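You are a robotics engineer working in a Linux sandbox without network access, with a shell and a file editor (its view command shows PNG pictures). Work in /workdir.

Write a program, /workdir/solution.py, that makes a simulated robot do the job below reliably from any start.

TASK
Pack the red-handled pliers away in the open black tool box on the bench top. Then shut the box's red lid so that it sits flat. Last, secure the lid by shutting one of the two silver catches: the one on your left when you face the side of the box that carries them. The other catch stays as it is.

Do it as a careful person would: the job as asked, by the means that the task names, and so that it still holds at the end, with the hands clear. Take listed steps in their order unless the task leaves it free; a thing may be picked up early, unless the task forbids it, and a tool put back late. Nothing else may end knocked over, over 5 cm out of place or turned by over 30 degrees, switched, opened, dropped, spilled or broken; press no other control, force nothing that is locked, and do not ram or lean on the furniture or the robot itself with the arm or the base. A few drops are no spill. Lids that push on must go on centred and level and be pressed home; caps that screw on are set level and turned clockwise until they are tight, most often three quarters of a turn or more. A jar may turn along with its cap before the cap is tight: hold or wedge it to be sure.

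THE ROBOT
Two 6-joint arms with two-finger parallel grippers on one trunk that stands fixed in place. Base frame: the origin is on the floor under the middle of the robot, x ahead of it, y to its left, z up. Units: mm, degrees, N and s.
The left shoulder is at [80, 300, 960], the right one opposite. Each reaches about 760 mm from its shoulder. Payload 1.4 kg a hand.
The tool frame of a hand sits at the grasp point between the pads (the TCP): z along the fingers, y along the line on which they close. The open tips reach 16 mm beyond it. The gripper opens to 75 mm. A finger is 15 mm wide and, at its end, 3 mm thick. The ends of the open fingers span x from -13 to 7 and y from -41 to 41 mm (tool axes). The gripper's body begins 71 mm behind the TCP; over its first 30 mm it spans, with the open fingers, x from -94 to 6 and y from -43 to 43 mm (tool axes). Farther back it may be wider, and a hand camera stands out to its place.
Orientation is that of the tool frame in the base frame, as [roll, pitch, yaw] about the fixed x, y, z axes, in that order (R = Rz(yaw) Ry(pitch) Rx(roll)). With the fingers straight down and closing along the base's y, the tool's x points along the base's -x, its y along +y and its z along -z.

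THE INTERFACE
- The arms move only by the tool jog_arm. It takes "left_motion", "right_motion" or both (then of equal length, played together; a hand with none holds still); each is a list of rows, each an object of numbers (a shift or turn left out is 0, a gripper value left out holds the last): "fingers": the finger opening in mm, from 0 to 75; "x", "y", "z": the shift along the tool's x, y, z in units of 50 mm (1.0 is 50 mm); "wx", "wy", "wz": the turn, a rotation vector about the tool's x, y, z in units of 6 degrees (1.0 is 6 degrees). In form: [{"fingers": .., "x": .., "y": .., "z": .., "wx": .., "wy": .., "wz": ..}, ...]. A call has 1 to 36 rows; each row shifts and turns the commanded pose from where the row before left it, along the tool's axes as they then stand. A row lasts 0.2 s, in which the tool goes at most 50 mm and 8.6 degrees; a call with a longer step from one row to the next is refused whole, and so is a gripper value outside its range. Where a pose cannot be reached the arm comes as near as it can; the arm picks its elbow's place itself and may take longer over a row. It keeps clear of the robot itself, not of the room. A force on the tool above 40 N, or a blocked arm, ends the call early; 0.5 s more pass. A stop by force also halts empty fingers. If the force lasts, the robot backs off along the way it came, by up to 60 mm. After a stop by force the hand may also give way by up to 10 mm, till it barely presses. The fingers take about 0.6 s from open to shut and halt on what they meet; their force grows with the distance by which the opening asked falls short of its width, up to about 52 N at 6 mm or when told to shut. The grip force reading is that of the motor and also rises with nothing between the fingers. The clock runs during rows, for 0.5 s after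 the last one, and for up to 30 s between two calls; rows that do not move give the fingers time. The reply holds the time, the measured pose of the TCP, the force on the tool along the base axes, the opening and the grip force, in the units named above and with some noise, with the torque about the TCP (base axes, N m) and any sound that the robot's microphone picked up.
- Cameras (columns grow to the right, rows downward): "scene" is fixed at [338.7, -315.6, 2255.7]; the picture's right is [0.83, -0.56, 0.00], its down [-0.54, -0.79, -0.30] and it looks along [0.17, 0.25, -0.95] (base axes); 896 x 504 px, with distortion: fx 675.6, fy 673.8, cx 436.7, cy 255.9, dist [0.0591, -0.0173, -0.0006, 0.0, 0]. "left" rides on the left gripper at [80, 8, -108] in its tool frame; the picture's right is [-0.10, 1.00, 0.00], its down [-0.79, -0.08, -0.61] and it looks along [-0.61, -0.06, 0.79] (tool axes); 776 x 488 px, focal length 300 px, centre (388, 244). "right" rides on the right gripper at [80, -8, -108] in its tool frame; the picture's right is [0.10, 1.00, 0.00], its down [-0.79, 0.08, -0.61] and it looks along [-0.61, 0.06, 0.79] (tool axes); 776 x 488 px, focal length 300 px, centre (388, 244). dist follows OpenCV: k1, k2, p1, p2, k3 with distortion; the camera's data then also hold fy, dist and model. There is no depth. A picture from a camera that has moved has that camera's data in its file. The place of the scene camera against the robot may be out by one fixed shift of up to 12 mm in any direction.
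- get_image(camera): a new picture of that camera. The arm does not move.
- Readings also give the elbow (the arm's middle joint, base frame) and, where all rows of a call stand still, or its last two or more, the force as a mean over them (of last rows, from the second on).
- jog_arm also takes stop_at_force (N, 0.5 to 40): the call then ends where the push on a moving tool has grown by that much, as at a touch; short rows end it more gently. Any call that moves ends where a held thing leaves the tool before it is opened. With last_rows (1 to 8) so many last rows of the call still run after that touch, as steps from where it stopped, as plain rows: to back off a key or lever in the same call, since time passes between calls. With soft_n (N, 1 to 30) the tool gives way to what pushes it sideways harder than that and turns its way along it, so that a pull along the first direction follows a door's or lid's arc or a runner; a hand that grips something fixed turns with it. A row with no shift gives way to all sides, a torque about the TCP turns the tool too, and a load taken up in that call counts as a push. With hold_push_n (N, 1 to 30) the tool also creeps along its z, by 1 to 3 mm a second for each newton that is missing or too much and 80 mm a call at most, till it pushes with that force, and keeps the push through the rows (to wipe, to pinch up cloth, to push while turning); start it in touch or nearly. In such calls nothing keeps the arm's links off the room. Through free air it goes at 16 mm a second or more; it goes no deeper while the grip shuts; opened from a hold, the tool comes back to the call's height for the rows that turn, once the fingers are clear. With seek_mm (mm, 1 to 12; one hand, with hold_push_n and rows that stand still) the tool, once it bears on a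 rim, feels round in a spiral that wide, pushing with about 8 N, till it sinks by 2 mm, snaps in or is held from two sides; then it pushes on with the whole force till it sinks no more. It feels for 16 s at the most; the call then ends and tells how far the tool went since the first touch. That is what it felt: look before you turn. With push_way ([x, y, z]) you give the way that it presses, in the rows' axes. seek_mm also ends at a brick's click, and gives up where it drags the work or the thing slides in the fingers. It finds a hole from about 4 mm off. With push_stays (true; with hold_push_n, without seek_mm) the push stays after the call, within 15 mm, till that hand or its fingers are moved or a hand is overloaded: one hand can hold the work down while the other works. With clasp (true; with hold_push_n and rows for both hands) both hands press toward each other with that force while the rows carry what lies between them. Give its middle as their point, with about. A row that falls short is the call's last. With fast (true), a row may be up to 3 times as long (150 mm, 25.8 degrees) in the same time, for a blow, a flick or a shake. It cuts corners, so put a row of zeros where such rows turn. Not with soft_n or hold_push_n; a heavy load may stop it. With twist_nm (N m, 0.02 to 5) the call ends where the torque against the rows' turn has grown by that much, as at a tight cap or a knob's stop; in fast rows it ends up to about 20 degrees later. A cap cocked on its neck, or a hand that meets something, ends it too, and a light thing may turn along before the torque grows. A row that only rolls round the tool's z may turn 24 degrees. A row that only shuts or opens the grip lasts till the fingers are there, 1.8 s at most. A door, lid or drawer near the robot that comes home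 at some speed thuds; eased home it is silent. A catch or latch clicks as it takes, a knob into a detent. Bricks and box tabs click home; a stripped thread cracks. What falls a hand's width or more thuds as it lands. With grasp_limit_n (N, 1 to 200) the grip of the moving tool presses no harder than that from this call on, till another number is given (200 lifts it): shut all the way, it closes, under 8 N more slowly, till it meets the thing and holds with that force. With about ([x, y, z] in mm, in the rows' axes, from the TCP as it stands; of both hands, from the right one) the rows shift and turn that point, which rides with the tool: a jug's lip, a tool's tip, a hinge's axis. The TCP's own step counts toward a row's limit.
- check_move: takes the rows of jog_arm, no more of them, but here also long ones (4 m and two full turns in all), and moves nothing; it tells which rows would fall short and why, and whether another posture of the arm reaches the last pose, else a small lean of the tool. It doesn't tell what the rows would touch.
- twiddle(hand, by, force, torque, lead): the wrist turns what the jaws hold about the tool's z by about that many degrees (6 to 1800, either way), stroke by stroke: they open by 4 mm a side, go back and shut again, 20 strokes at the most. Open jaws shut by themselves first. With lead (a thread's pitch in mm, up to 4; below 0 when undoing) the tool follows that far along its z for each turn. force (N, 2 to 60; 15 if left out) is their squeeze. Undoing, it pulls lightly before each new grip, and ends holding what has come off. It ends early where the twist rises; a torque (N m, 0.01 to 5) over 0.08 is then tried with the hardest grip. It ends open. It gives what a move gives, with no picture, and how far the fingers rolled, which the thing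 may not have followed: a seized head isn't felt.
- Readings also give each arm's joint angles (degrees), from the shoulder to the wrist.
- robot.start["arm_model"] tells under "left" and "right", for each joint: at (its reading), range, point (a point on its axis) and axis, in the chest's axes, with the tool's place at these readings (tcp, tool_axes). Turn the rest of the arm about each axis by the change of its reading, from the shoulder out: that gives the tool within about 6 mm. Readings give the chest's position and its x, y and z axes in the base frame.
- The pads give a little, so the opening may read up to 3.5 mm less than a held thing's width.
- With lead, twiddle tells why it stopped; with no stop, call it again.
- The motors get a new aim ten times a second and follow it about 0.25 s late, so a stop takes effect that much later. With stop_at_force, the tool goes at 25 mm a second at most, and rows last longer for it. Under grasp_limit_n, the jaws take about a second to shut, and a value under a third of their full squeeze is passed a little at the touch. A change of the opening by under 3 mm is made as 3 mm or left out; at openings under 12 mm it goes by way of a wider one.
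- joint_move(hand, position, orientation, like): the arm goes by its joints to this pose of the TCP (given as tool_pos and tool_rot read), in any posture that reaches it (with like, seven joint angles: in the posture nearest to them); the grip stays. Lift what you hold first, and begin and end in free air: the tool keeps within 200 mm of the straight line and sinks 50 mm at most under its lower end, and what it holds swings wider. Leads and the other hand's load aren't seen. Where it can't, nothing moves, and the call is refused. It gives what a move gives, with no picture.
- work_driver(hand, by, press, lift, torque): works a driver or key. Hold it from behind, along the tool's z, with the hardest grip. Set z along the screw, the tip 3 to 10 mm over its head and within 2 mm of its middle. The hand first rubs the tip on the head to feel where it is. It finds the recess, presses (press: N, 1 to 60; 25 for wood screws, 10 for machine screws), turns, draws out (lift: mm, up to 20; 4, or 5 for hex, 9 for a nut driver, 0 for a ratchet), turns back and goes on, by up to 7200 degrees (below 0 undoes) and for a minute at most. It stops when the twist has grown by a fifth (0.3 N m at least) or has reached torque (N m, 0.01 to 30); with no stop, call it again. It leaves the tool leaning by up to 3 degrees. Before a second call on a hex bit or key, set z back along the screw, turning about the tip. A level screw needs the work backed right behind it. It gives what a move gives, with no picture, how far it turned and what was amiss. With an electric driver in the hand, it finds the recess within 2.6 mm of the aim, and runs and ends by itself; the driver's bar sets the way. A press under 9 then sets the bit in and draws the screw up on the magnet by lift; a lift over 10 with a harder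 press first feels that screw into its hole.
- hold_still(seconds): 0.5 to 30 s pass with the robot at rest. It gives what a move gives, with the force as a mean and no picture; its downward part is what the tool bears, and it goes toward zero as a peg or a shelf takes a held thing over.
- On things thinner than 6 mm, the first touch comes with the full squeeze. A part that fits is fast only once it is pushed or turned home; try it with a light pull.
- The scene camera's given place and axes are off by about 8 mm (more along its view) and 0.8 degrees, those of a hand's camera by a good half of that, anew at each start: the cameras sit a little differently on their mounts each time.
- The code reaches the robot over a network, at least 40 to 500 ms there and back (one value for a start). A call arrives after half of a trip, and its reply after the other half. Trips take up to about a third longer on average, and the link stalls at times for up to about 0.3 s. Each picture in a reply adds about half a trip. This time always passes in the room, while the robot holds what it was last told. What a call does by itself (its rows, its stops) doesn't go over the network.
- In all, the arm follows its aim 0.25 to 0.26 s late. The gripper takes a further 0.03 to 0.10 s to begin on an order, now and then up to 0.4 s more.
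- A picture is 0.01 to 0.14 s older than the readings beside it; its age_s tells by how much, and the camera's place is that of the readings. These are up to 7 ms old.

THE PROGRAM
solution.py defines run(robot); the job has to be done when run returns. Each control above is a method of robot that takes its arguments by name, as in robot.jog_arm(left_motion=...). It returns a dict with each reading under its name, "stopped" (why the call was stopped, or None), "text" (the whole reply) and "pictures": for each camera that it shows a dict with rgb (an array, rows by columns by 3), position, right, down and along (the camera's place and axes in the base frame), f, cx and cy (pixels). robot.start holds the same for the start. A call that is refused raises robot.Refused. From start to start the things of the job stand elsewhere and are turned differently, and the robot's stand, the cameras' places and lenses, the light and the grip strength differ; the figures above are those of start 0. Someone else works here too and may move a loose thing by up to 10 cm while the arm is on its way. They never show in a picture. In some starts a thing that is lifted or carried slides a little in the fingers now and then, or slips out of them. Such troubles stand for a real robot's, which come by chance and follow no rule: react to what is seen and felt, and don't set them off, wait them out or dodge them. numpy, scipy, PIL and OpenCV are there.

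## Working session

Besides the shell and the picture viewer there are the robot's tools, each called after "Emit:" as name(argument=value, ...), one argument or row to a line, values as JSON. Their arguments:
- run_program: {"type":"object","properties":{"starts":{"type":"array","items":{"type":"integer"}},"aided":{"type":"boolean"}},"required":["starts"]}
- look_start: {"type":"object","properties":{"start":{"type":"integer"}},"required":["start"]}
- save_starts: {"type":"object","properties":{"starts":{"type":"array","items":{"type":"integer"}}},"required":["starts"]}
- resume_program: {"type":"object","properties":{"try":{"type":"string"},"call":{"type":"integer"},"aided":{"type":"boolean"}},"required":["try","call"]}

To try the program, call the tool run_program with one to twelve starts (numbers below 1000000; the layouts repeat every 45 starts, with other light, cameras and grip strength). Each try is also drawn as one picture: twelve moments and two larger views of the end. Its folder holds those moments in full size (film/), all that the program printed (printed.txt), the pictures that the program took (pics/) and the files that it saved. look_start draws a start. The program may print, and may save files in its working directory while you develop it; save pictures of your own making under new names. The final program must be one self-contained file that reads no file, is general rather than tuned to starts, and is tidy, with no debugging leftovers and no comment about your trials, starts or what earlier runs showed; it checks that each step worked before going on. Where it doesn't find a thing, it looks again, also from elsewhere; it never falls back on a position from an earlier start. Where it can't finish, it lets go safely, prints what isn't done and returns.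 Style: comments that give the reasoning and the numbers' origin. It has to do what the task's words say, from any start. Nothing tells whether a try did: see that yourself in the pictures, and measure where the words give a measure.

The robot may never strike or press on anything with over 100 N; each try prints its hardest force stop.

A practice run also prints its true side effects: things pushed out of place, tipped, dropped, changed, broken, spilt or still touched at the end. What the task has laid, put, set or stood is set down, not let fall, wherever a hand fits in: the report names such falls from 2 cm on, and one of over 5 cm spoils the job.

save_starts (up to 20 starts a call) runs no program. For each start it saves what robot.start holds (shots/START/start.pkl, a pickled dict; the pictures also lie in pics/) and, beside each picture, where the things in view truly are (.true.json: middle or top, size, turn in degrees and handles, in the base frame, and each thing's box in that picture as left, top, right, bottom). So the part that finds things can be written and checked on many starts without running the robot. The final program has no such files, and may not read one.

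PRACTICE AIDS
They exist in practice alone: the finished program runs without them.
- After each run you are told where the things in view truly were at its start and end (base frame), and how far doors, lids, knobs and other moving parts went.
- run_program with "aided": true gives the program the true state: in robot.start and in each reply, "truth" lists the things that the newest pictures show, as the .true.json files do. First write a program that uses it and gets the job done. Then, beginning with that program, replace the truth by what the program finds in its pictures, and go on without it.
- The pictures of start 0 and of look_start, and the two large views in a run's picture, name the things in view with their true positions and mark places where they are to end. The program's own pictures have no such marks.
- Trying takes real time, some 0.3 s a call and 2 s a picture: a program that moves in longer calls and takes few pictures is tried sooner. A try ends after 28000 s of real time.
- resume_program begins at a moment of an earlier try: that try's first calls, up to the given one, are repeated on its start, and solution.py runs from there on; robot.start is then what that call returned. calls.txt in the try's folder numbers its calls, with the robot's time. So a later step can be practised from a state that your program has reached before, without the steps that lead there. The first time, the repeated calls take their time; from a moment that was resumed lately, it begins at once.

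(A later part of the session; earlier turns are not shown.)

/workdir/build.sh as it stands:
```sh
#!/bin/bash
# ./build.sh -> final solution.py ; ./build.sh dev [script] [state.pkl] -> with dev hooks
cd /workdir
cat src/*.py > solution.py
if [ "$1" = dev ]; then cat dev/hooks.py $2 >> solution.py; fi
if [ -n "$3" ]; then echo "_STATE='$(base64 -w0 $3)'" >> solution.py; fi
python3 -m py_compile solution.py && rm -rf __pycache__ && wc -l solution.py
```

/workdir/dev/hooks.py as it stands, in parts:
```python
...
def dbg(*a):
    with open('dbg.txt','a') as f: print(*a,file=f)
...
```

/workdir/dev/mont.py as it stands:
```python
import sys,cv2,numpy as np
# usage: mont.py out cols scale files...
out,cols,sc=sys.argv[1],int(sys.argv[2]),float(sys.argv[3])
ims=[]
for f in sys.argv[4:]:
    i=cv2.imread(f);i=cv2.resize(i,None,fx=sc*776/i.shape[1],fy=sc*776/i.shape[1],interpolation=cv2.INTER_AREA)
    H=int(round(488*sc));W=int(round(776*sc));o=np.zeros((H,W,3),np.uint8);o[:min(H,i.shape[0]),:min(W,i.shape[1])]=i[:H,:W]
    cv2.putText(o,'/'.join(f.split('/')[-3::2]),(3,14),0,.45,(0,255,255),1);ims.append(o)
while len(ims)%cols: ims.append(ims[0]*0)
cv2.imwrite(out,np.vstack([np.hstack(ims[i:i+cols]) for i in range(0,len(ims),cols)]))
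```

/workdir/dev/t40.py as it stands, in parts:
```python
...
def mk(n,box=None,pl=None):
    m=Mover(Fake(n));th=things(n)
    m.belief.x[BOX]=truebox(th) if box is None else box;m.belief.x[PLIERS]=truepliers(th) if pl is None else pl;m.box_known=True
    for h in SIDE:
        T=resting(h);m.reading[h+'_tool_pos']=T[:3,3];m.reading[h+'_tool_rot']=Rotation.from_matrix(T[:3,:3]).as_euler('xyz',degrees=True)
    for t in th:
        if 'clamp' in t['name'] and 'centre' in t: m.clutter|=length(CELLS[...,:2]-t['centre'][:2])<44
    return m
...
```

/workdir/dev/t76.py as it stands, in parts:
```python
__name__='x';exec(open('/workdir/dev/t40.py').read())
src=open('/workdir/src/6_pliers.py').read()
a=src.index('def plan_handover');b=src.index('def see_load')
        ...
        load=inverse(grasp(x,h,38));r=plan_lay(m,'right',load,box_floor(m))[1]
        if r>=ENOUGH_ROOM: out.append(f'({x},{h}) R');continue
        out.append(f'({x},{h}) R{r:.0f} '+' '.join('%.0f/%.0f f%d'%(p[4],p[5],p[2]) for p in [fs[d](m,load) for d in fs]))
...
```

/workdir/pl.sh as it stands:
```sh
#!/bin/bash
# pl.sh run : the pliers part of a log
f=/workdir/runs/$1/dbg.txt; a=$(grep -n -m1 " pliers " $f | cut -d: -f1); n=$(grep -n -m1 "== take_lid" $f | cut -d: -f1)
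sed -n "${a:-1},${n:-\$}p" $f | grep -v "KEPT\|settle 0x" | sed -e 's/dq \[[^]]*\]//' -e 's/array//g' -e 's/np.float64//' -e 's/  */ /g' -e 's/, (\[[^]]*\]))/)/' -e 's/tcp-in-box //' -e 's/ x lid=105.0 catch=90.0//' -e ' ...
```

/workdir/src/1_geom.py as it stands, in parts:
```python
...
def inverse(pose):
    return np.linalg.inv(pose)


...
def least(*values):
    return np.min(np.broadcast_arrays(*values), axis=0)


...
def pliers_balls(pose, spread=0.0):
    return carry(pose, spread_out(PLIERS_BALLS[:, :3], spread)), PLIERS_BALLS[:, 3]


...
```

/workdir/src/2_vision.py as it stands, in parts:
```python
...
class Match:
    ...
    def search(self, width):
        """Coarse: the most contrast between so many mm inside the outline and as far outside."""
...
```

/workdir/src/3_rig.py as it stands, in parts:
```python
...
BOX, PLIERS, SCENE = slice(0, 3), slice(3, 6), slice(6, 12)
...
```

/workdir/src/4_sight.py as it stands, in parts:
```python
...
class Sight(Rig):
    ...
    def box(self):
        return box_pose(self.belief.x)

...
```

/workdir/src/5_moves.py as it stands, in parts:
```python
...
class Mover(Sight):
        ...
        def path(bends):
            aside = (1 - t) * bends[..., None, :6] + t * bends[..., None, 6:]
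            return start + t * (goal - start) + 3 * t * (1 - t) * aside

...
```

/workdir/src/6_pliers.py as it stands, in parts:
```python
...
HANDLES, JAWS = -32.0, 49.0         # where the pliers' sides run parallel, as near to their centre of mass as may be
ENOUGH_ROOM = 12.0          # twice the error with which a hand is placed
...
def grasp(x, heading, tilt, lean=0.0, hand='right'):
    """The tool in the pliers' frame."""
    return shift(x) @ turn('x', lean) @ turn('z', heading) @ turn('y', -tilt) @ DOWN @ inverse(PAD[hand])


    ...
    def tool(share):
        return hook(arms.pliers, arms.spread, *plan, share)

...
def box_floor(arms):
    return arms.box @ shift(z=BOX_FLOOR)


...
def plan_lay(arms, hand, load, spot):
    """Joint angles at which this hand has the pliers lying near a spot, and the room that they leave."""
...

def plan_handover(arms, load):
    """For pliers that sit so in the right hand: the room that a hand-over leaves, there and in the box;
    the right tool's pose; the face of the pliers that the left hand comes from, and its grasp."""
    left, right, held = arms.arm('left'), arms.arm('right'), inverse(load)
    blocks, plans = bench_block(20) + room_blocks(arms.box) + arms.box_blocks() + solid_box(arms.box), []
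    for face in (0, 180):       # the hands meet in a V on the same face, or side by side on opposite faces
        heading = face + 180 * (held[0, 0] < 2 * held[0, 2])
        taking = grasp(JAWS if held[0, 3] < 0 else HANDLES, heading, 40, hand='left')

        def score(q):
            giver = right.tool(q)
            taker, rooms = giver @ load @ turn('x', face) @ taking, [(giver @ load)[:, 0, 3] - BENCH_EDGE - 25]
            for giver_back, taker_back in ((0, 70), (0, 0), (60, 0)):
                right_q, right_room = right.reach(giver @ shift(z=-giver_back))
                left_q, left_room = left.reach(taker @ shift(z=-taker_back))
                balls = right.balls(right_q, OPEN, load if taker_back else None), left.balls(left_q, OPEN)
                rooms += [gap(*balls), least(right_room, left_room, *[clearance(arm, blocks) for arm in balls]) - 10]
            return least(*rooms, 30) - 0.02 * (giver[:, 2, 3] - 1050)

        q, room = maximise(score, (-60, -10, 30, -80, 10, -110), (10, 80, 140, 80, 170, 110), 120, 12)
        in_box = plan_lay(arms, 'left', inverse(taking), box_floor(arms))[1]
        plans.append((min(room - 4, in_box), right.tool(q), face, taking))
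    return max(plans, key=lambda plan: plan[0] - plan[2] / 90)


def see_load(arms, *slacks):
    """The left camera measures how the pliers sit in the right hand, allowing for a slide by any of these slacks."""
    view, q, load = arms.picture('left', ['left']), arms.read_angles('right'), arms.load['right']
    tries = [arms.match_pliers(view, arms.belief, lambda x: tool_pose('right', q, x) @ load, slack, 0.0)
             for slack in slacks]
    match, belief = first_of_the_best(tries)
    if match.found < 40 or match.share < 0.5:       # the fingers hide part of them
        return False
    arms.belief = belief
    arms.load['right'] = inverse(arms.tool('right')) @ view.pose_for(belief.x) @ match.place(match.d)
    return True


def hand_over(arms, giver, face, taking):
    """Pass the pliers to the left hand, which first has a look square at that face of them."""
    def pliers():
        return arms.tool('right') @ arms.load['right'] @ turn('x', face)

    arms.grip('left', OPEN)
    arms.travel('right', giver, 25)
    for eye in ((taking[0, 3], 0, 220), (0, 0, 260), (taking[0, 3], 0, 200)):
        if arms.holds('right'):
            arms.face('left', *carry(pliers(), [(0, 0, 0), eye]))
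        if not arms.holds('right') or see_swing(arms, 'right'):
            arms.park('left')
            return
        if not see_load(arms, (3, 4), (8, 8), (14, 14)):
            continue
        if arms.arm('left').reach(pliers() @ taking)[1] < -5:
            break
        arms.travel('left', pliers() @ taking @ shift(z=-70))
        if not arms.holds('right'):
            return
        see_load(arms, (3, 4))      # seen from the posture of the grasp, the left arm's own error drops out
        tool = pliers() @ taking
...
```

View /workdir/runs/058_start147/film.png

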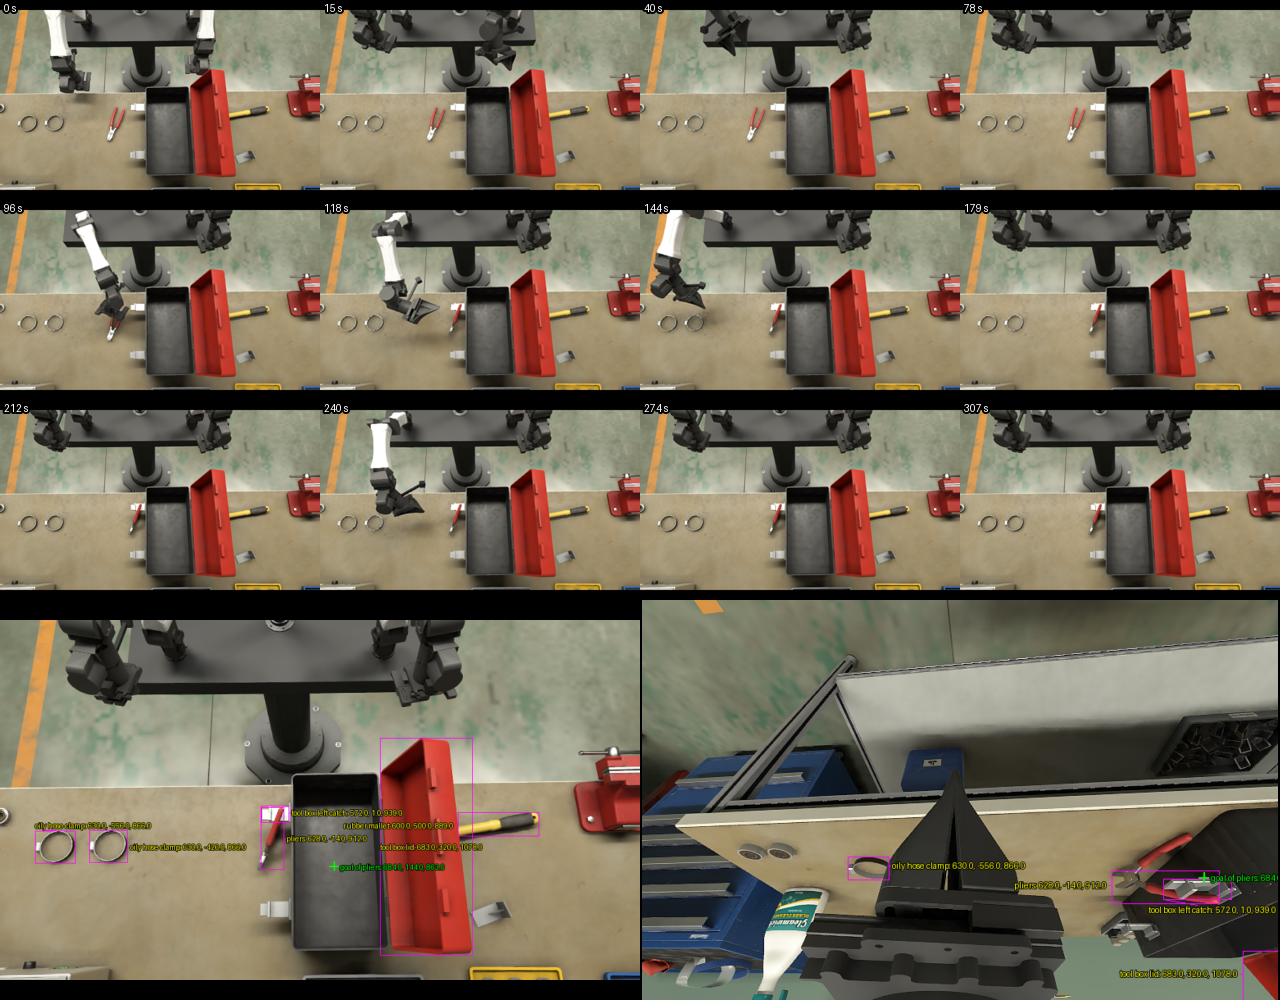

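```bash
cd /workdir && cat > dev/t77.py <<'EOF'
import glob,re,numpy as np
for f in sorted(glob.glob('runs/0[345]*/dbg.txt')):
    L=open(f).read().split('\n');step=''
    for i,l in enumerate(L):
        if l.startswith('== '): step=l.split()[1]
        if 'left the tool' in l and step in('pick_up','hand_over','lay_down'):
            at=re.search(r' ([lr]) to \[([^]]*)\] err \[([^]]*)\]',L[i+1]);t=next((x for x in L[i:i+14] if 'truth pliers' in x),'')
            m=re.search(r'pliers@\[(.*?)\]/(.*?)/(\S+) .*ol box@\[(.*?)\]/(.*?)/',t)
            s=''
            if m:
                p=np.array(eval(m.group(1)));b=np.array(eval(m.group(4)));a=np.radians(float(m.group(5)));d=p-b
                s=f'rest {p} tilt {m.group(3)} in-box-frame ({d[0]*np.cos(a)+d[1]*np.sin(a):.0f},{-d[0]*np.sin(a)+d[1]*np.cos(a):.0f})'
            print(f[5:-8],step,re.search(r'row \d+ \(\w',l).group(0),'thud' if 'thud' in l else '',s)
EOF
python3 dev/t77.py; ls -d runs/0[345]*/ | wc -l
```

```text
033_start0 pick_up row 10 (r  rest [ 603 -239  868] tilt 1 in-box-frame (-88,-202)
033_start0 pick_up row 10 (r  rest [ 589 -239  868] tilt 1 in-box-frame (-102,-201)
034_start16 pick_up row 11 (r  rest [ 563 -378  868] tilt 1 in-box-frame (59,-376)
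034_start19 hand_over row 12 (r  rest [ 664 -141  868] tilt 1 in-box-frame (-119,-245)
036_start15 pick_up row 11 (r  rest [ 666 -212  868] tilt 1 in-box-frame (-44,-210)
038_start19 lay_down row 8 (l thud rest [690 114 872] tilt 179 in-box-frame (1,-19)
038_start2 lay_down row 6 (r  rest [ 683 -334  868] tilt 179 in-box-frame (-59,-285)
038_start3 lay_down row 18 (l thud rest [708 113 872] tilt 1 in-box-frame (41,-0)
040_start45 pick_up row 10 (r  rest [ 599 -238  868] tilt 1 in-box-frame (-92,-201)
040_start59 hand_over row 6 (r  rest [ 601 -217  868] tilt 1 in-box-frame (-132,-277)
040_start69 pick_up row 12 (r  rest [ 715 -419  868] tilt 1 in-box-frame (-2,-382)
042_start60 hand_over row 5 (r thud 
042_start70 pick_up row 10 (r  rest [ 548 -164  868] tilt 1 in-box-frame (-236,-188)
043_start48 hand_over row 4 (r  rest [ 611 -380  868] tilt 1 in-box-frame (49,-503)
043_start59 pick_up row 9 (r  rest [ 578 -243  868] tilt 1 in-box-frame (-156,-302)
046_start14 lay_down row 3 (l thud rest [734  42 872] tilt 1 in-box-frame (10,-22)
046_start14 lay_down row 1 (l  rest [734  42 872] tilt 1 in-box-frame (10,-22)
046_start15 lay_down row 3 (r  rest [643   8 872] tilt 179 in-box-frame (-67,10)
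046_start2 lay_down row 3 (r thud rest [632 -34 872] tilt 1 in-box-frame (-58,19)
046_start3 hand_over row 18 (r thud rest [ 683 -221  868] tilt 1 in-box-frame (86,-332)
047_start15 lay_down row 3 (r thud rest [679 -21 872] tilt 179 in-box-frame (-31,-19)
047_start2 lay_down row 3 (r thud rest [647 -40 872] tilt 1 in-box-frame (-44,11)
049_start54 lay_down row 4 (r  rest [ 606 -257  868] tilt 1 in-box-frame (-101,-318)
049_start55 pick_up row 11 (r  rest [ 689 -317  868] tilt 1 in-box-frame (-21,-444)
049_start60 pick_up row 11 (r  rest [ 661 -211  868] tilt 1 in-box-frame (-49,-209)
049_start60 lay_down row 3 (r  rest [ 657 -228  868] tilt 1 in-box-frame (-53,-226)
050_start64 hand_over row 8 (r  rest [ 696 -173  868] tilt 1 in-box-frame (-101,-287)
050_start64 lay_down row 7 (l  rest [637 130 872] tilt 179 in-box-frame (-42,16)
055_start113 lay_down row 13 (r thud rest [ 707 -403  868] tilt 1 in-box-frame (54,-365)
055_start114 lay_down row 4 (r  rest [716  -1 872] tilt 1 in-box-frame (35,34)
055_start91 lay_down row 11 (l thud rest [ 670 -129  868] tilt 179 in-box-frame (-48,-290)
055_start97 lay_down row 17 (l  rest [796  18 872] tilt 179 in-box-frame (86,-35)
057_start136 hand_over row 19 (r thud rest [676 -86 868] tilt 1 in-box-frame (-41,-248)
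058_start147 hand_over row 20 (r thud rest [628 -14 912] tilt 95 in-box-frame (-56,-158)
058_start149 lay_down row 4 (l  rest [677  55 872] tilt 179 in-box-frame (-46,-7)
159
```

```bash
cd /workdir && cat > dev/t78.py <<'EOF'
__name__='x';exec(open('/workdir/dev/t40.py').read())
src=open('/workdir/src/6_pliers.py').read()
a=src.index('def plan_handover');b=src.index('def see_load')
fs={}
for w in (0,0.06,0.12):
    s=src[a:b].replace("return least(*rooms, 30) - 0.02 * (giver[:, 2, 3] - 1050)","""aside = -178 - pliers_balls(inverse(arms.box) @ giver @ load)[0][..., 1].max(-1)
            return least(*rooms, 30) - 0.02 * (giver[:, 2, 3] - 1050) + %g * np.minimum(aside - 80, 0)"""%w)
    s=s.replace("plans.append((min(room - 4, in_box), right.tool(q), face, taking))","""aside = -178 - pliers_balls(inverse(arms.box) @ right.tool(q) @ load)[0][..., 1].max(-1);pure=room-%g*min(aside-80,0)
        plans.append((min(room - 4, in_box), right.tool(q), face, taking,pure,aside,(right.tool(q)@load)[2,3]))"""%w)
    exec(s);fs[w]=plan_handover
for n in map(int,sys.argv[1:]):
    m=mk(n);out=[]
    for x,h in ((-46,0),(-26,0),(-46,180),(49,0),(49,180)):
        load=inverse(grasp(x,h,38));r=plan_lay(m,'right',load,box_floor(m))[1]
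        if r>=ENOUGH_ROOM: out.append(f'({x},{h}) R');continue
        out.append(f'({x},{h}) '+' '.join('%.0f/%.0f@%.0f f%d;'%(p[4],p[5],p[6],p[2]//180) for p in [fs[d](m,load) for d in fs]))
    print(n,m.belief.x[BOX].astype(int),'\n   '.join(out),flush=True)
EOF
(timeout 550 python3 dev/t78.py 1 6 7 12 > /tmp/a.txt 2>&1 &  timeout 550 python3 dev/t78.py 13 19 5 17 > /tmp/b.txt 2>&1; wait); cat /tmp/a.txt /tmp/b.txt
```

```text
1 [708 163   2] (-46,0) 32/43@973 f0; 32/91@974 f0; 32/81@973 f0;
   (-26,0) 30/43@1073 f1; 30/109@1065 f1; 29/84@1078 f1;
   (-46,180) 31/148@990 f1; 31/202@984 f1; 31/112@989 f1;
   (49,0) 31/125@985 f1; 31/179@986 f1; 31/164@985 f1;
   (49,180) 30/122@1039 f1; 30/123@1039 f1; 30/127@1039 f1;
6 [720  81  -5] (-46,0) 32/45@973 f0; 32/82@980 f0; 32/88@981 f0;
   (-26,0) 30/-17@1077 f1; 29/39@1087 f1; 29/52@1103 f1;
   (-46,180) 31/70@1035 f1; 31/119@1017 f1; 31/140@1006 f1;
   (49,0) 30/75@1041 f1; 31/130@1022 f1; 31/128@1023 f1;
   (49,180) 30/30@1075 f1; 29/51@1104 f1; 29/73@1092 f1;
7 [716  65  -9] (-46,0) 31/-37@1012 f0; 31/81@990 f0; 32/84@981 f0;
   (-26,0) 29/-32@1080 f1; 29/29@1112 f1; 29/11@1086 f1;
   (-46,180) 31/119@1008 f1; 31/155@1022 f1; 31/154@1011 f1;
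   (49,0) 30/60@1041 f1; 29/76@1094 f1; 31/135@1019 f1;
   (49,180) 30/-12@1078 f1; 29/63@1094 f1; 29/75@1085 f1;
12 [684 144   0] (-46,0) 32/82@979 f0; 32/84@972 f0; 32/104@968 f0;
   (-26,0) 29/-24@1081 f1; 30/80@1077 f1; 30/106@1061 f1;
   (-46,180) 31/172@996 f1; 31/156@999 f1; 31/155@995 f1;
   (49,0) 31/139@1006 f1; 31/143@1016 f1; 31/125@1016 f1;
   (49,180) 30/33@1075 f1; 30/124@1044 f1; 30/117@1061 f1;
13 [651 187  -1] (-46,0) 32/68@970 f0; 32/84@973 f0; 32/89@973 f0;
   (-26,0) 30/107@1043 f1; 30/119@1041 f1; 30/121@1050 f1;
   (-46,180) 31/172@995 f1; 31/179@998 f1; 31/171@984 f1;
   (49,0) 31/192@993 f1; 31/205@988 f1; 31/205@988 f1;
   (49,180) 30/142@1031 f1; 30/113@1023 f1; 30/136@1023 f1;
19 [682 130  21] (-46,0) 32/47@977 f0; 31/79@998 f0; 31/82@995 f0;
   (-26,0) 19/11@957 f0; 19/81@972 f0; 19/94@960 f0;
   (-46,180) 31/47@1041 f1; 31/133@983 f1; 31/133@996 f1;
   (49,0) 30/-30@1060 f1; 30/94@1057 f1; 30/93@1055 f1;
   (49,180) 29/17@1098 f1; 29/42@1100 f1; 29/47@1119 f1;
5 [675  58 -18] (-46,0) 31/-2@987 f0; 31/74@996 f0; 31/80@1010 f0;
   (-26,0) 29/-30@1080 f1; 29/-4@1093 f1; 19/91@962 f0;
   (-46,180) R
   (49,0) 31/57@1023 f1; 30/69@1047 f1; 30/82@1053 f1;
   (49,180) 30/-68@1080 f1; 24/82@1010 f0; 24/76@991 f0;
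17 [694 159 -17] (-46,0) 32/53@971 f0; 32/98@970 f0; 32/101@968 f0;
   (-26,0) 31/112@1017 f1; 30/106@1046 f1; 31/127@1019 f1;
   (-46,180) 31/141@983 f1; 31/158@984 f1; 31/160@984 f1;
   (49,0) 31/174@987 f1; 31/179@986 f1; 31/149@986 f1;
   (49,180) 30/121@1020 f1; 31/132@1010 f1; 30/118@1019 f1;
```

```bash
cd /workdir && ./pl.sh 058_start140 150 | sed -n '14,75p'; echo; ./pl.sh 058_start149 150 | sed -n '/== lay_down/,$p' | head -22
```

```text
 #32 t=77 r to [ 561.7 -269.8 912.5] err [-1.7 -1.6 -5.9] F [0.4, -0.1, -5] w 54.4 
 #33 truth pliers@[597, -226, 895]/61.0/1 ol box@[676, 58, 921]/-18.0/0
 plan_landing right 2.5 points 1 steep 7 tilt [40, 40]
== hand_over #33 0 
 #34 grip left (75,) {} -> 75.2 0.0
 #35 t=85 r to [ 580.9 -215.1 979.8] err [-0.5 -1. -0. ] F [0.9, -0.8, 0.3] w 54.4 
 #36 t=90 l to [ 486.1 -103.3 1050.9] err [0.4 0.9 1.1] F [-2.4, 2.3, -0.5] w 75.2 
 #37 see_swing right False best 43 78 as is 26 81 moved [ 0. 0. -0. 0. -0. 0.]
 #38 see_load True 62 92 [62, 63, 63] moved [ 1.3 -1.5 -0.1 0.3 -0.4 0.9] pliers at [ 588.7 -164.5 997.5]
 #39 truth pliers@[598, -167, 1000]/88.0/63 ol box@[676, 58, 921]/-18.0/0
 #40 t=99 l to [ 545.7 -82.5 1052.9] err [0.2 1.4 1.8] F [-5.1, 4.3, -3.1] w 75.2 
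 #41 see_load True 67 92 [67] moved [-0.3 0. 0.3 0.2 -0.7 0.1] pliers at [ 588.2 -164.7 997. ]
 #42 truth pliers@[598, -167, 999]/88.0/63 ol box@[676, 58, 921]/-18.0/0
 #43 t=102 l to [ 567.4 -100.4 1032.9] err [-0.3 0.8 2.3] F [-10.2, 10, -3.4] w 75.2 
 #44 t=104 l to [ 590.7 -117.5 1013. ] err [-1.2 -0.4 3.6] F [-7.2, 6.1, -2.1] w 75.2 
 #45 grip left (0,) {} -> 30 60.2
 #46 grip left (75,) {} -> 75.2 0.1
 #47 t=110 l to [ 544.1 -83.4 1052.7] err [ 1.4 -0.1 -5.8] F [5.1, -4.3, 2] w 75.2 
 #48 t=118 l to [ 468.3 -123.8 1068.3] err [ 1.2 -0.4 -1.7] F [2.7, -1.9, 0.5] w 75.2 
 #49 see_swing right False best 51 78 as is 46 77 moved [ 0. 0. -0. 0. 0. 0.]
 #50 see_load True 59 92 [50, 50, 59] moved [ 4.1 -1. -8.2 -2.9 -34.2 2.6] pliers at [ 596.1 -160. 995.3]
 #51 truth pliers@[598, -167, 999]/88.0/63 ol box@[676, 58, 921]/-18.0/0
 #52 t=125 l to [ 270. 340. 1010.] err [-0.9 -0.7 0.8] F [2.3, -0.6, 1.9] w 75.2 
== lay_down #52 right 
 plan_landing right 2.6 points 1 steep 10 tilt [30, 30]
 #53 t=129 r to [ 570.1 -212.7 1028.9] err [-1.6 -1.9 -1. ] F [-6.1, -1.7, -4.4] w 54.4 
 #54 see_swing right False best 20 90 as is 21 92 moved [ 0. 0. 0. 0. -0. 0.]
 #55 look right True (68, 81) tries 1 box [670.7 60.5 -18. ] moved [-0.6 -0. -0.8] [ 0.1 0.1 -0.1 -0.1 0.7 0.2] [-7.1 0.6 0.9]
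 #56 t=132 r to [ 570.2 -213. 1028.9] err [-0.2 -1.4 -1.6] F [0.2, -0.2, -2.5] w 54.4 
 #57 t=134 r to [ 579.4 -212.3 1009.2] err [-2. -1.8 0.6] F [-2, 0, -0.8] w 54.4 
 #58 t=136 r to [ 587.5 -212. 989.1] err [-1.8 -1.3 0.8] F [0.1, 0.1, -0.1] w 54.4 
 #59 t=137 r to [ 594.5 -212. 968.7] err [-2.1 -0.8 1.6] F [-2.3, 0.4, -0.5] w 54.4 
 #60 t=139 r to [ 600.3 -212.2 948. ] err [-0.8 -1.3 2.3] F [-0.7, 1.3, 0.3] w 54.4 
 #61 t=140 r to [ 604.9 -212.8 927.3] err [-0.9 -1.2 3.7] F [-0.2, -0.6, 0.7] w 54.4 
 #62 t=142 r to [ 606.1 -213. 920.6] err [-0.9 -1.6 3.4] F [-0.8, 0.2, 0] w 54.4 
 #63 t=144 r to [ 605.3 -214.6 924. ] err [-1. -0.2 -4.1] F [5.5, 0.7, 2.9] w 54.4 ('push', [0, 0, -4])
 #64 grip right (0, 2) {} -> 55.2 5.3
 #65 t=147 r to [ 606.1 -213. 920.6] err [ -4.5 -3.2 -13.1] F [0.9, -0.7, -1.8] w 55.2 ('push', [0, 0, -3])
 #66 grip right (72.4,) {} -> 72 0.1
 #67 t=152 r to [ 570.2 -213. 1028.9] err [ 0.8 -0.4 -3.5] F [-4.3, -1.5, -3.9] w 72 
 #68 truth pliers@[645, -182, 868]/71.0/1 ol box@[676, 58, 921]/-18.0/0
 #69 truth pliers@[645, -182, 868]/71.0/1 ol box@[676, 58, 921]/-18.0/0
 #70 t=163 r to [ 538.5 -267.1 997.9] err [-1.2 -0.2 -1.7] F [3, -0.7, -0.3] w 72 
 #71 look right True (31, 38) tries 1 box [670.5 60.6 -18.1] moved [0.6 2.3 1.9] [ 0.1 0. -0. -0.3 0.2 0.1] [-6.6 1.3 1.7]
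 #71 pliers True (81, 92) tries 9 [ 625.7 -176.6 71.6] 0 [([645, -182, 868], 71)]
== pick_up #71 [-46. 0. 43. -4.]
 #72 grip right ((75),) {} -> 75.2 0.0
 #73 t=172 r to [ 604.2 -237.4 910.9] err [ 0.6 -1.3 3. ] F [-3.4, 0.3, -0.8] w 75.2 
 #74 look right True (49, 51) tries 1 box [666.2 61.7 -18.1] moved [ 1.7 -1.2 -2.2] [ 0.1 0.1 -0. -0.3 0.4 0.2] [-10.3 1.5 0. ]
 #74 pliers True (72, 92) tries 9 [ 627.3 -177.1 72. ] 0 [([645, -182, 868], 71)]
 #75 t=176 r to [ 606.2 -238.1 910.9] err [ 0.2 -1.1 1.7] F [-6.1, 0.2, -1.3] w 75.2 
 #76 t=178 r to [ 610.3 -228. 873.2] err [ 2. -2.5 5.3] F [2, -1.2, 3.1] w 75.2 
 #77 t=180 r to [ 612.3 -230.5 878.5] err [-0.3 -0.7 -0.6] F [-6, 0.6, 3] w 74.8 ('push', [0, 0, -2])
 #78 grip right (0,) {} -> 54 60.2
 #79 t=184 r to [ 606.2 -238.1 910.9] err [-1.6 -0.9 -6.6] F [-5, 1.3, -4] w 54 
 #80 truth pliers@[639, -188, 893]/71.0/0 ol box@[676, 58, 921]/-18.0/0
 plan_landing right 5.7 points 1 steep 8 tilt [52, 52]
== hand_over #80 0 
 #81 grip left (75,) {} -> 75.2 0.0
 #82 t=193 r to [ 585.6 -292.6 981.6] err [ 0.3 -1.2 0.5] F [0.6, -1.1, 0] w 54 
 #83 t=199 l to [ 459.8 -173.6 1028.1] err [1.9 1.3 3.6] F [0.1, 0.6, 2.9] w 75.2 
 #84 see_swing right False best 53 76 as is 53 76 moved [0. 0. 0. 0. 0. 0.]

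== lay_down #52 left 
 plan_landing left 20.2 points 1 steep 11 tilt [51, 51]
 #53 t=140 l to [ 670.6 25.7 1129.6] err [ 1.7 -0.7 -5.3] F [6.7, -1.7, 0.1] w 24.1 
 #54 see_swing left False best 37 47 as is 33 47 moved [ 0. 0. 0. -0. 0. -0.]
 #55 look left False (0, 0) tries 1 box [728.1 71.1 2.5] moved [0. 0. 0.] [ 0.4 0.2 0. 2.4 2.4 -4.9] [ 9.2 -3.4 0.4]
 #56 look scene True (172, 177) tries 1 box [728. 71. 2.5] moved [0.2 0. 0. ]
 #57 t=144 l to [ 670.5 25.6 1129.6] err [ 1.7 -1.5 -5.9] F [6.8, -2.7, -0.4] w 24.1 
 #58 settle 1x err [ 0.7 0.4 -2.8]
 #59 t=148 l to [ 680.1 25.1 1085.2] err [-1.9 0.5 12.7] F [-3.4, 0.9, -2.8] w 24.1 
 #60 t=150 l to [ 686.8 26.1 1040.5] err [-0.2 0.8 11.9] F [-8.1, 4.2, -4.4] w 24.1 
 #61 t=152 l to [690.6 28.4 995.6] err [ 0.3 -0.8 14.9] F [-1.8, 0.3, -1.7] w 24.1 
 #62 ['left'] STOP/TEXT stopped in row 4 (left hand): the held thing left the tool; the commanded pose is now the measured one []
 #62 t=154 l to [691.5 31.9 950.8] err [ 3. -3.7 52.5] F [5.2, -2.9, 0.9] w 0 
 #63 t=158 l to [ 670.5 25.6 1129.6] err [ 1.5 0.7 -8.4] F [8.8, -2.6, 2.9] w 0 
 #64 truth pliers@[677, 55, 872]/-35.0/179 ol box@[723, 64, 921]/2.0/0
 #65 fix_aim left True
 #66 t=165 l to [ 547.9 37.8 1083.7] err [-0.1 0.6 -0.7] F [4.3, -3.7, 1.6] w 0 
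 #67 look left True (52, 68) tries 1 box [729. 71.2 2.4] moved [-6. -1.2 -1.2] [ 0.5 0.3 0. 3. 2. -4.9] [ 5.8 -4.4 1.1]
 #67 pliers True (66, 92) tries 16 [671.2 49.7 329.6] 12 [([677, 55, 872], -35)]
 #68 t=170 l to [ 397.4 99.4 1126.2] err [ 0.7 -0.1 -1. ] F [3.1, -3.7, 2.5] w 0 
 #69 look left True (97, 108) tries 1 box [724.3 73.8 2.8] moved [7.8 2.4 2.7] [ 0.3 0.3 -0.1 2.8 2.6 -4.9] [ 7.4 -2.9 2.5]
 #70 fit_lid True 105 [(61, 168), (60, 190), (39, 142), (96, 108)] [724.4 73.9 2.9]
```

```bash
cd /workdir && for f in runs/0[45]*/dbg.txt; do awk -v f=$f '/^== /{s=$2} s=="hand_over" && /grip left \(0,\)/{printf "%s:%s ", substr(f,6,length(f)-13), $(NF-1)}' $f; done | tr ' ' '\n' | awk -F: '$2<45{printf "%s ",$0}'; echo; ./pl.sh 058_start140 150 | sed -n '76,100p'; python3 dev/mont.py /tmp/m.png 2 1 runs/058_start140/v038_load.jpg runs/058_start140/v041_load.jpg runs/058_start140/v050_load.jpg runs/058_start140/v049_swing.jpg
```

```text
040_start70:23.4 042_start46:24.5 042_start48:23.5 042_start50:23.3 042_start70:23.6 043_start3:23.8 043_start48:24.2 043_start59:24.3 046_start3:22.8 049_start48:22.8 049_start55:23.5 049_start57:24.0 050_start62:28.2 050_start72:23.2 050_start74:22.8 055_start91:27.0 055_start98:25.5 057_start136:24.6 057_start145:28.7 058_start140:30.0 058_start140:30.0 058_start140:29.2 058_start149:24.1 058_start152:30.9 058_start152:29.9 
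 #85 see_load True 76 92 [76, 76, 76] moved [ 1.3 -1.7 -0.3 1. -0. -0.6] pliers at [ 590.7 -238.9 991.7]
 #86 truth pliers@[605, -240, 998]/91.0/73 ol box@[676, 58, 921]/-18.0/0
 #87 t=209 l to [ 539.3 -148.6 1021.3] err [-0. 0.8 1.8] F [-8.7, 8.5, -0.8] w 75.2 
 #88 see_load True 63 92 [63] moved [-0.4 -0.6 0.2 0.3 -0.7 0. ] pliers at [ 590.4 -238.8 991.9]
 #89 truth pliers@[605, -240, 997]/91.0/73 ol box@[676, 58, 921]/-18.0/0
 #90 t=211 l to [ 564.5 -169.3 1011. ] err [0.5 0.8 3.6] F [-6.4, 6.1, -0.9] w 75.2 
 #91 settle 1x err [-1.2 -0.5 -0.4]
 #92 t=215 l to [ 591. -189.5 1000.2] err [ 0.5 -0.2 1. ] F [-7.2, 7.2, -0.2] w 75.2 
 #93 grip left (0,) {} -> 30 60.4
 #94 grip left (75,) {} -> 74.8 0.1
 #95 t=221 l to [ 538.1 -149.2 1021.8] err [ 1.6 -0.3 -9.7] F [4.8, -5.8, -0.3] w 74.8 
 #96 t=228 l to [ 442.6 -187.8 1043.7] err [1.7 1.9 1.6] F [-0.4, 2.4, -0.3] w 74.8 
 #97 see_swing right False best 45 77 as is 42 76 moved [-0. 0. 0. -0. 0. -0.]
 #98 see_load True 70 92 [70, 71, 70] moved [ 0.5 0.9 -0.5 0.2 -0.1 -0.3] pliers at [ 590.6 -237.8 990.1]
 #99 truth pliers@[605, -239, 996]/91.0/73 ol box@[676, 58, 921]/-18.0/0
 #100 t=236 l to [ 538.3 -148.5 1020.9] err [ 0.7 -0.5 4.4] F [-7, 6.6, -1] w 74.8 
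 #101 see_load True 69 92 [69] moved [ 0.1 -0.8 -0.7 1. -0.6 0.4] pliers at [ 591.5 -237.8 990.4]
 #102 truth pliers@[605, -239, 996]/91.0/73 ol box@[676, 58, 921]/-18.0/0
 #103 t=239 l to [ 564.7 -168.9 1010.3] err [0.4 0.3 3.5] F [-5.7, 4.9, -0.8] w 74.8 
 #104 settle 1x err [ 0.1 -0.1 1.5]
 #105 t=242 l to [ 591.3 -188.6 998.8] err [ 0. -0.1 2. ] F [-7.2, 7, -0.6] w 74.8 
 #106 grip left (0,) {} -> 29.2 59.8
 #107 t=246 l to [ 591.7 -188.8 999.4] err [0.7 0.2 2.5] F [-0.9, -1, -0.3] w 29.2 
 #108 t=248 r to [ 585.7 -292.5 981.1] err [ 0.1 -0.2 -0.8] F [-1.2, 0.9, 1.1] w 54 
 #109 grip right (75,) {} -> 75.2 0.0
```

View /tmp/m.png

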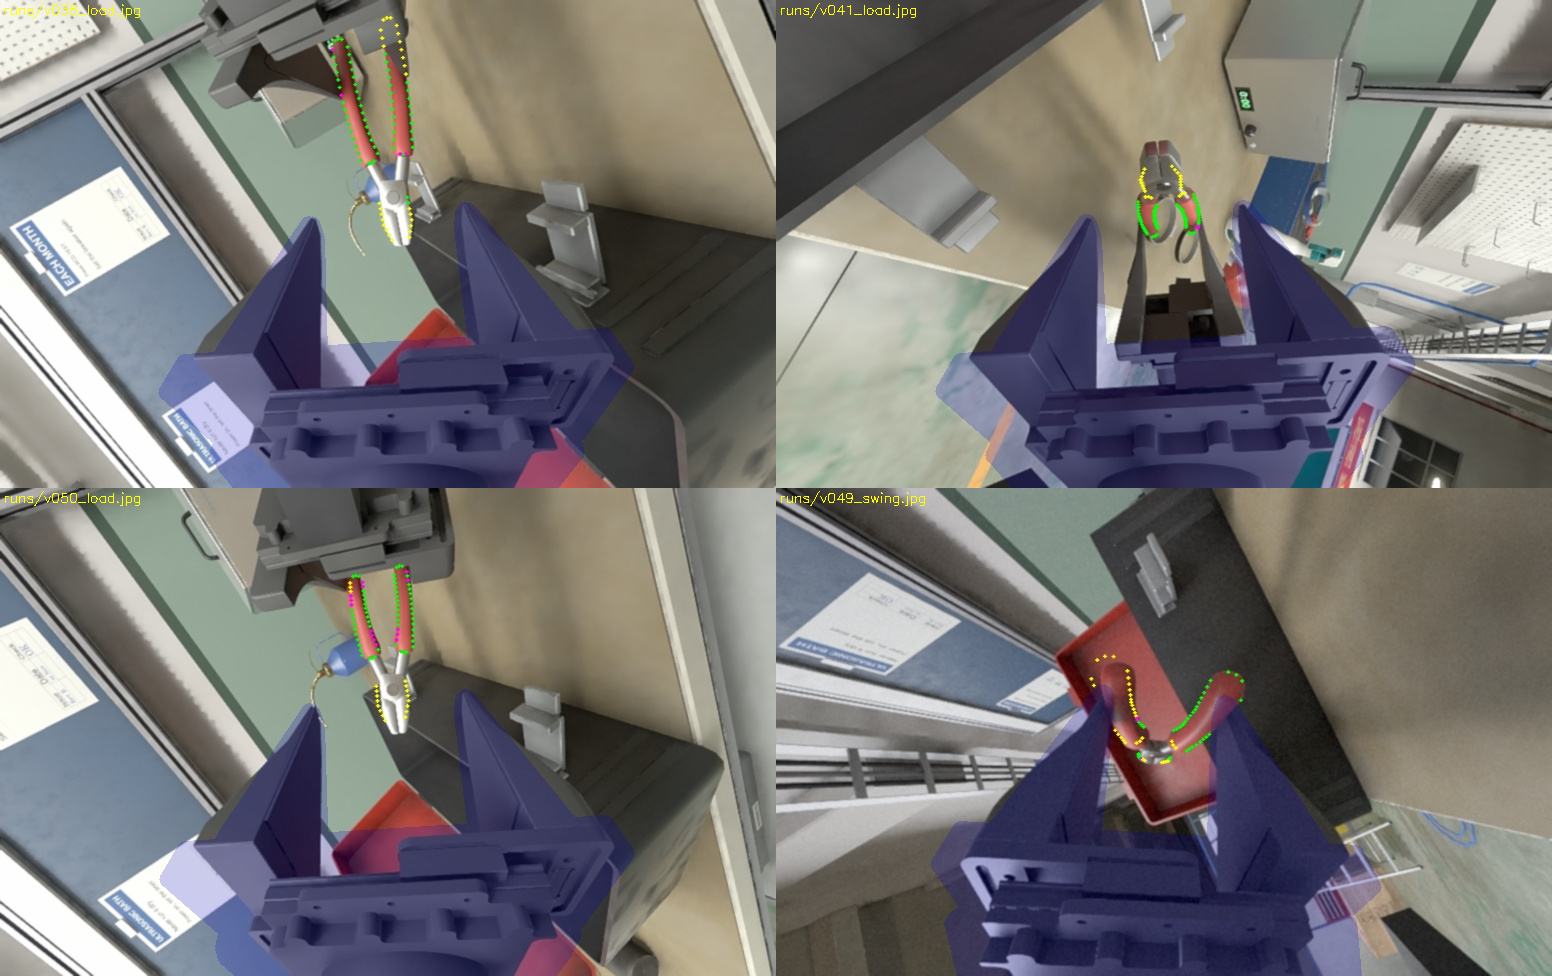

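```bash
cd /workdir && for f in runs/0[45]*/dbg.txt; do awk -v f=$f '/^== pick_up/{p=$0; sub(/.*\[ */,"",p)} /^== /{s=$2; if(s=="hand_over") face=$4} s=="hand_over" && /grip left \(0,\)/{w=$(NF-1); printf "%s face %s w %s pick %s\n", substr(f,6,length(f)-13), face, w, p} ' $f; done | awk '$5<45' ; grep -h " l to" runs/058_start140/dbg.txt | sed -n '/#10[0-9]\|#11[0-9]\|#12[0-5]/p' | sed -e 's/dq.*w / w /' | cut -c1-110; grep -h " l to" runs/058_start152/dbg.txt | sed -n '/#[678][0-9] /p' | sed -e 's/dq.*w / w /' | cut -c1-110
```

```text
040_start70 face 180 w 23.4 pick -46. 180.  38.   0.]
042_start46 face 0 w 24.5 pick -46.   0.  38.   4.]
042_start48 face 0 w 23.5 pick -46.   0.  38.   0.]
042_start50 face 0 w 23.3 pick -46.   0.  38.   0.]
042_start70 face 180 w 23.6 pick -26. 180.  38.   0.]
043_start3 face 0 w 23.8 pick -46.   0.  38.   0.]
043_start48 face 0 w 24.2 pick -46.   0.  38.   0.]
043_start59 face 180 w 24.3 pick -26.   0.  38.   4.]
046_start3 face 0 w 22.8 pick -46.   0.  38.   0.]
049_start48 face 0 w 22.8 pick -46.   0.  38.   0.]
049_start55 face 180 w 23.5 pick -26.   0.  38.   0.]
049_start57 face 180 w 24.0 pick -26.   0.  38.   4.]
050_start62 face 0 w 28.2 pick -46.   0.  38.   0.]
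050_start72 face 0 w 23.2 pick -46.   0.  38.   0.]
050_start74 face 0 w 22.8 pick -46.   0.  38.   0.]
055_start91 face 0 w 27.0 pick -46.   0.  38.   0.]
055_start98 face 0 w 25.5 pick -46.   0.  38.   0.]
057_start136 face 180 w 24.6 pick -26.   0.  38.   4.]
057_start145 face 0 w 28.7 pick -46.   0.  38.   0.]
058_start140 face 0 w 30.0 pick -46.   0.  38.   0.]
058_start140 face 0 w 30.0 pick -46.   0.  43.  -4.]
058_start140 face 0 w 29.2 pick -46.   0.  43.  -4.]
058_start149 face 180 w 24.1 pick -26.   0.  38.   4.]
058_start152 face 0 w 30.9 pick -46.   0.  38.   0.]
058_start152 face 0 w 29.9 pick -46.   0.  38.   0.]
   #100 t=236 l to [ 538.3 -148.5 1020.9] err [ 0.7 -0.5  4.4]  w 74.8 
   #103 t=239 l to [ 564.7 -168.9 1010.3] err [0.4 0.3 3.5]  w 74.8 
   #105 t=242 l to [ 591.3 -188.6  998.8] err [ 0.  -0.1  2. ]  w 74.8 
   #107 t=246 l to [ 591.7 -188.8  999.4] err [0.7 0.2 2.5]  w 29.2 
   #113 t=266 l to [ 636.6   72.3 1130.6] err [-1.5  1.2 -1.1]  w 28.8 
   #116 t=269 l to [ 636.7   72.4 1130.6] err [-1.5  1.7 -0.9]  w 28.8 
   #117 t=271 l to [ 647.    69.4 1083.4] err [-1.3  1.3  2.3]  w 28.8 
   #118 t=273 l to [ 653.8   67.5 1035.6] err [-1.1  2.   2. ]  w 28.8 
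   #119 t=276 l to [657.1  66.8 987.5] err [-0.7  2.3  2. ]  w 28.8 
   #120 t=278 l to [656.9  67.3 939.3] err [-0.7  2.7  1.8]  w 28.8 
   #121 t=280 l to [653.2  69.1 891.3] err [-1.9  2.8 -3.6]  w 28.8 
   #122 t=282 l to [651.3  69.9 876.1] err [-0.4  2.7  6.5]  w 28.8 
   #123 t=284 l to [650.9  72.5 882.6] err [ 0.3  0.8 -1.4]  w 28.8 ('push', [0.0, 0.0, -4.0])
   #125 t=287 l to [651.3  69.9 876.1] err [-0.1  2.6  5. ]  w 29.6 ('push', [0.0, 0.0, -3.0])
   #60 t=151 l to [ 457.4 -140.  1031.1] err [1.  0.4 0.7]  w 74.8 
   #64 t=160 l to [ 523.4  -78.  1020.8] err [1.1 0.6 1.7]  w 74.8 
   #67 t=163 l to [ 550.   -90.8 1003.2] err [1.4 0.3 2.8]  w 74.8 
   #69 t=166 l to [ 577.2 -103.2  984.9] err [-1.1 -0.3  0.4]  w 74.8 
   #71 t=170 l to [ 577.8 -104.7  984.7] err [0.6 0.2 2.2]  w 29.9 
   #77 t=190 l to [ 649.9  169.7 1130.8] err [-1.3  1.4 -4.9]  w 29.9 
   #80 t=193 l to [ 650.2  169.9 1130.8] err [-0.8 -1.  -4. ]  w 29.9 
   #82 t=197 l to [ 661.2  165.7 1084. ] err [-1.   1.5  4.4]  w 29.9 
   #83 t=200 l to [ 668.4  162.4 1036.3] err [-1.   0.9  2. ]  w 29.9 
   #84 t=202 l to [671.8 160.1 988.1] err [-0.6  1.1  7.2]  w 29.9 
   #85 t=204 l to [671.5 158.7 939.7] err [-0.8  0.5  4.8]  w 29.9 
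   #86 t=206 l to [667.3 158.3 891.5] err [0.3 0.6 5.6]  w 29.6 
   #87 t=208 l to [665.2 158.4 876.2] err [1.9 1.1 6.4]  w 28.9 
   #88 t=210 l to [667.  159.5 882.6] err [-0.1  1.  -1.3]  w 26.9 ('push', [0.0, 0.0, -4.0])
```

```bash
cd /workdir && cat > /tmp/e.py <<'EOF'
import sys;sys.path.insert(0,'/workdir/dev');from sub import *
f='src/6_pliers.py'
sub(f,"""        taking = grasp(JAWS if held[0, 3] < 0 else HANDLES, heading, 40, hand='left')
""","""        taking = grasp(JAWS + 6 if held[0, 3] < 0 else HANDLES, heading, 40, hand='left')   # its pads span more of them
""")
sub(f,"""            return least(*rooms, 30) - 0.02 * (giver[:, 2, 3] - 1050)
""","""            # Best is low over the bare bench, 80 mm beyond the catches: what falls there can be picked up again.
            nearest = pliers_balls(inverse(arms.box) @ giver @ load)[0][..., 1].max(-1)
            return least(*rooms, 30) - 0.02 * (giver[:, 2, 3] - 1050) - 0.06 * np.maximum(nearest + 258, 0)
""")
sub(f,"""    for eye in ((taking[0, 3], 0, 220), (0, 0, 260), (taking[0, 3], 0, 200)):
""","""    for eye in ((taking[0, 3], 0, 220), (1.6 * taking[0, 3], 0, 240), (taking[0, 3], 0, 200)):
""")
sub(f,"see_load(arms, (3, 4), (8, 8), (14, 14))","see_load(arms, (3, 4), (8, 6), (14, 6))")
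EOF
python3 /tmp/e.py; awk 'length>120{print FILENAME": "FNR": "length}' src/*.py; grep -h "see_load" runs/0[45]*/dbg.txt | sed -e 's/.*moved \[//' -e 's/\].*//' | awk '{m=0;for(i=4;i<=6;i++){a=$i<0?-$i:$i;if(a>m)m=a}; if(m>5) print}'; ./build.sh dev && timeout 500 python3 dev/sim.py 7 5 2>&1 | tail -5
```

```text
 2.6  3.4 -6.7 -1.2 -6.4 -1.6
  4.1  -1.   -8.2  -2.9 -34.2   2.6
1995 solution.py
7 dry ok 29.5
5 dry ok 28.1
log hash 9034a3dd8d8d353558c3b4dc7954c1ab
```

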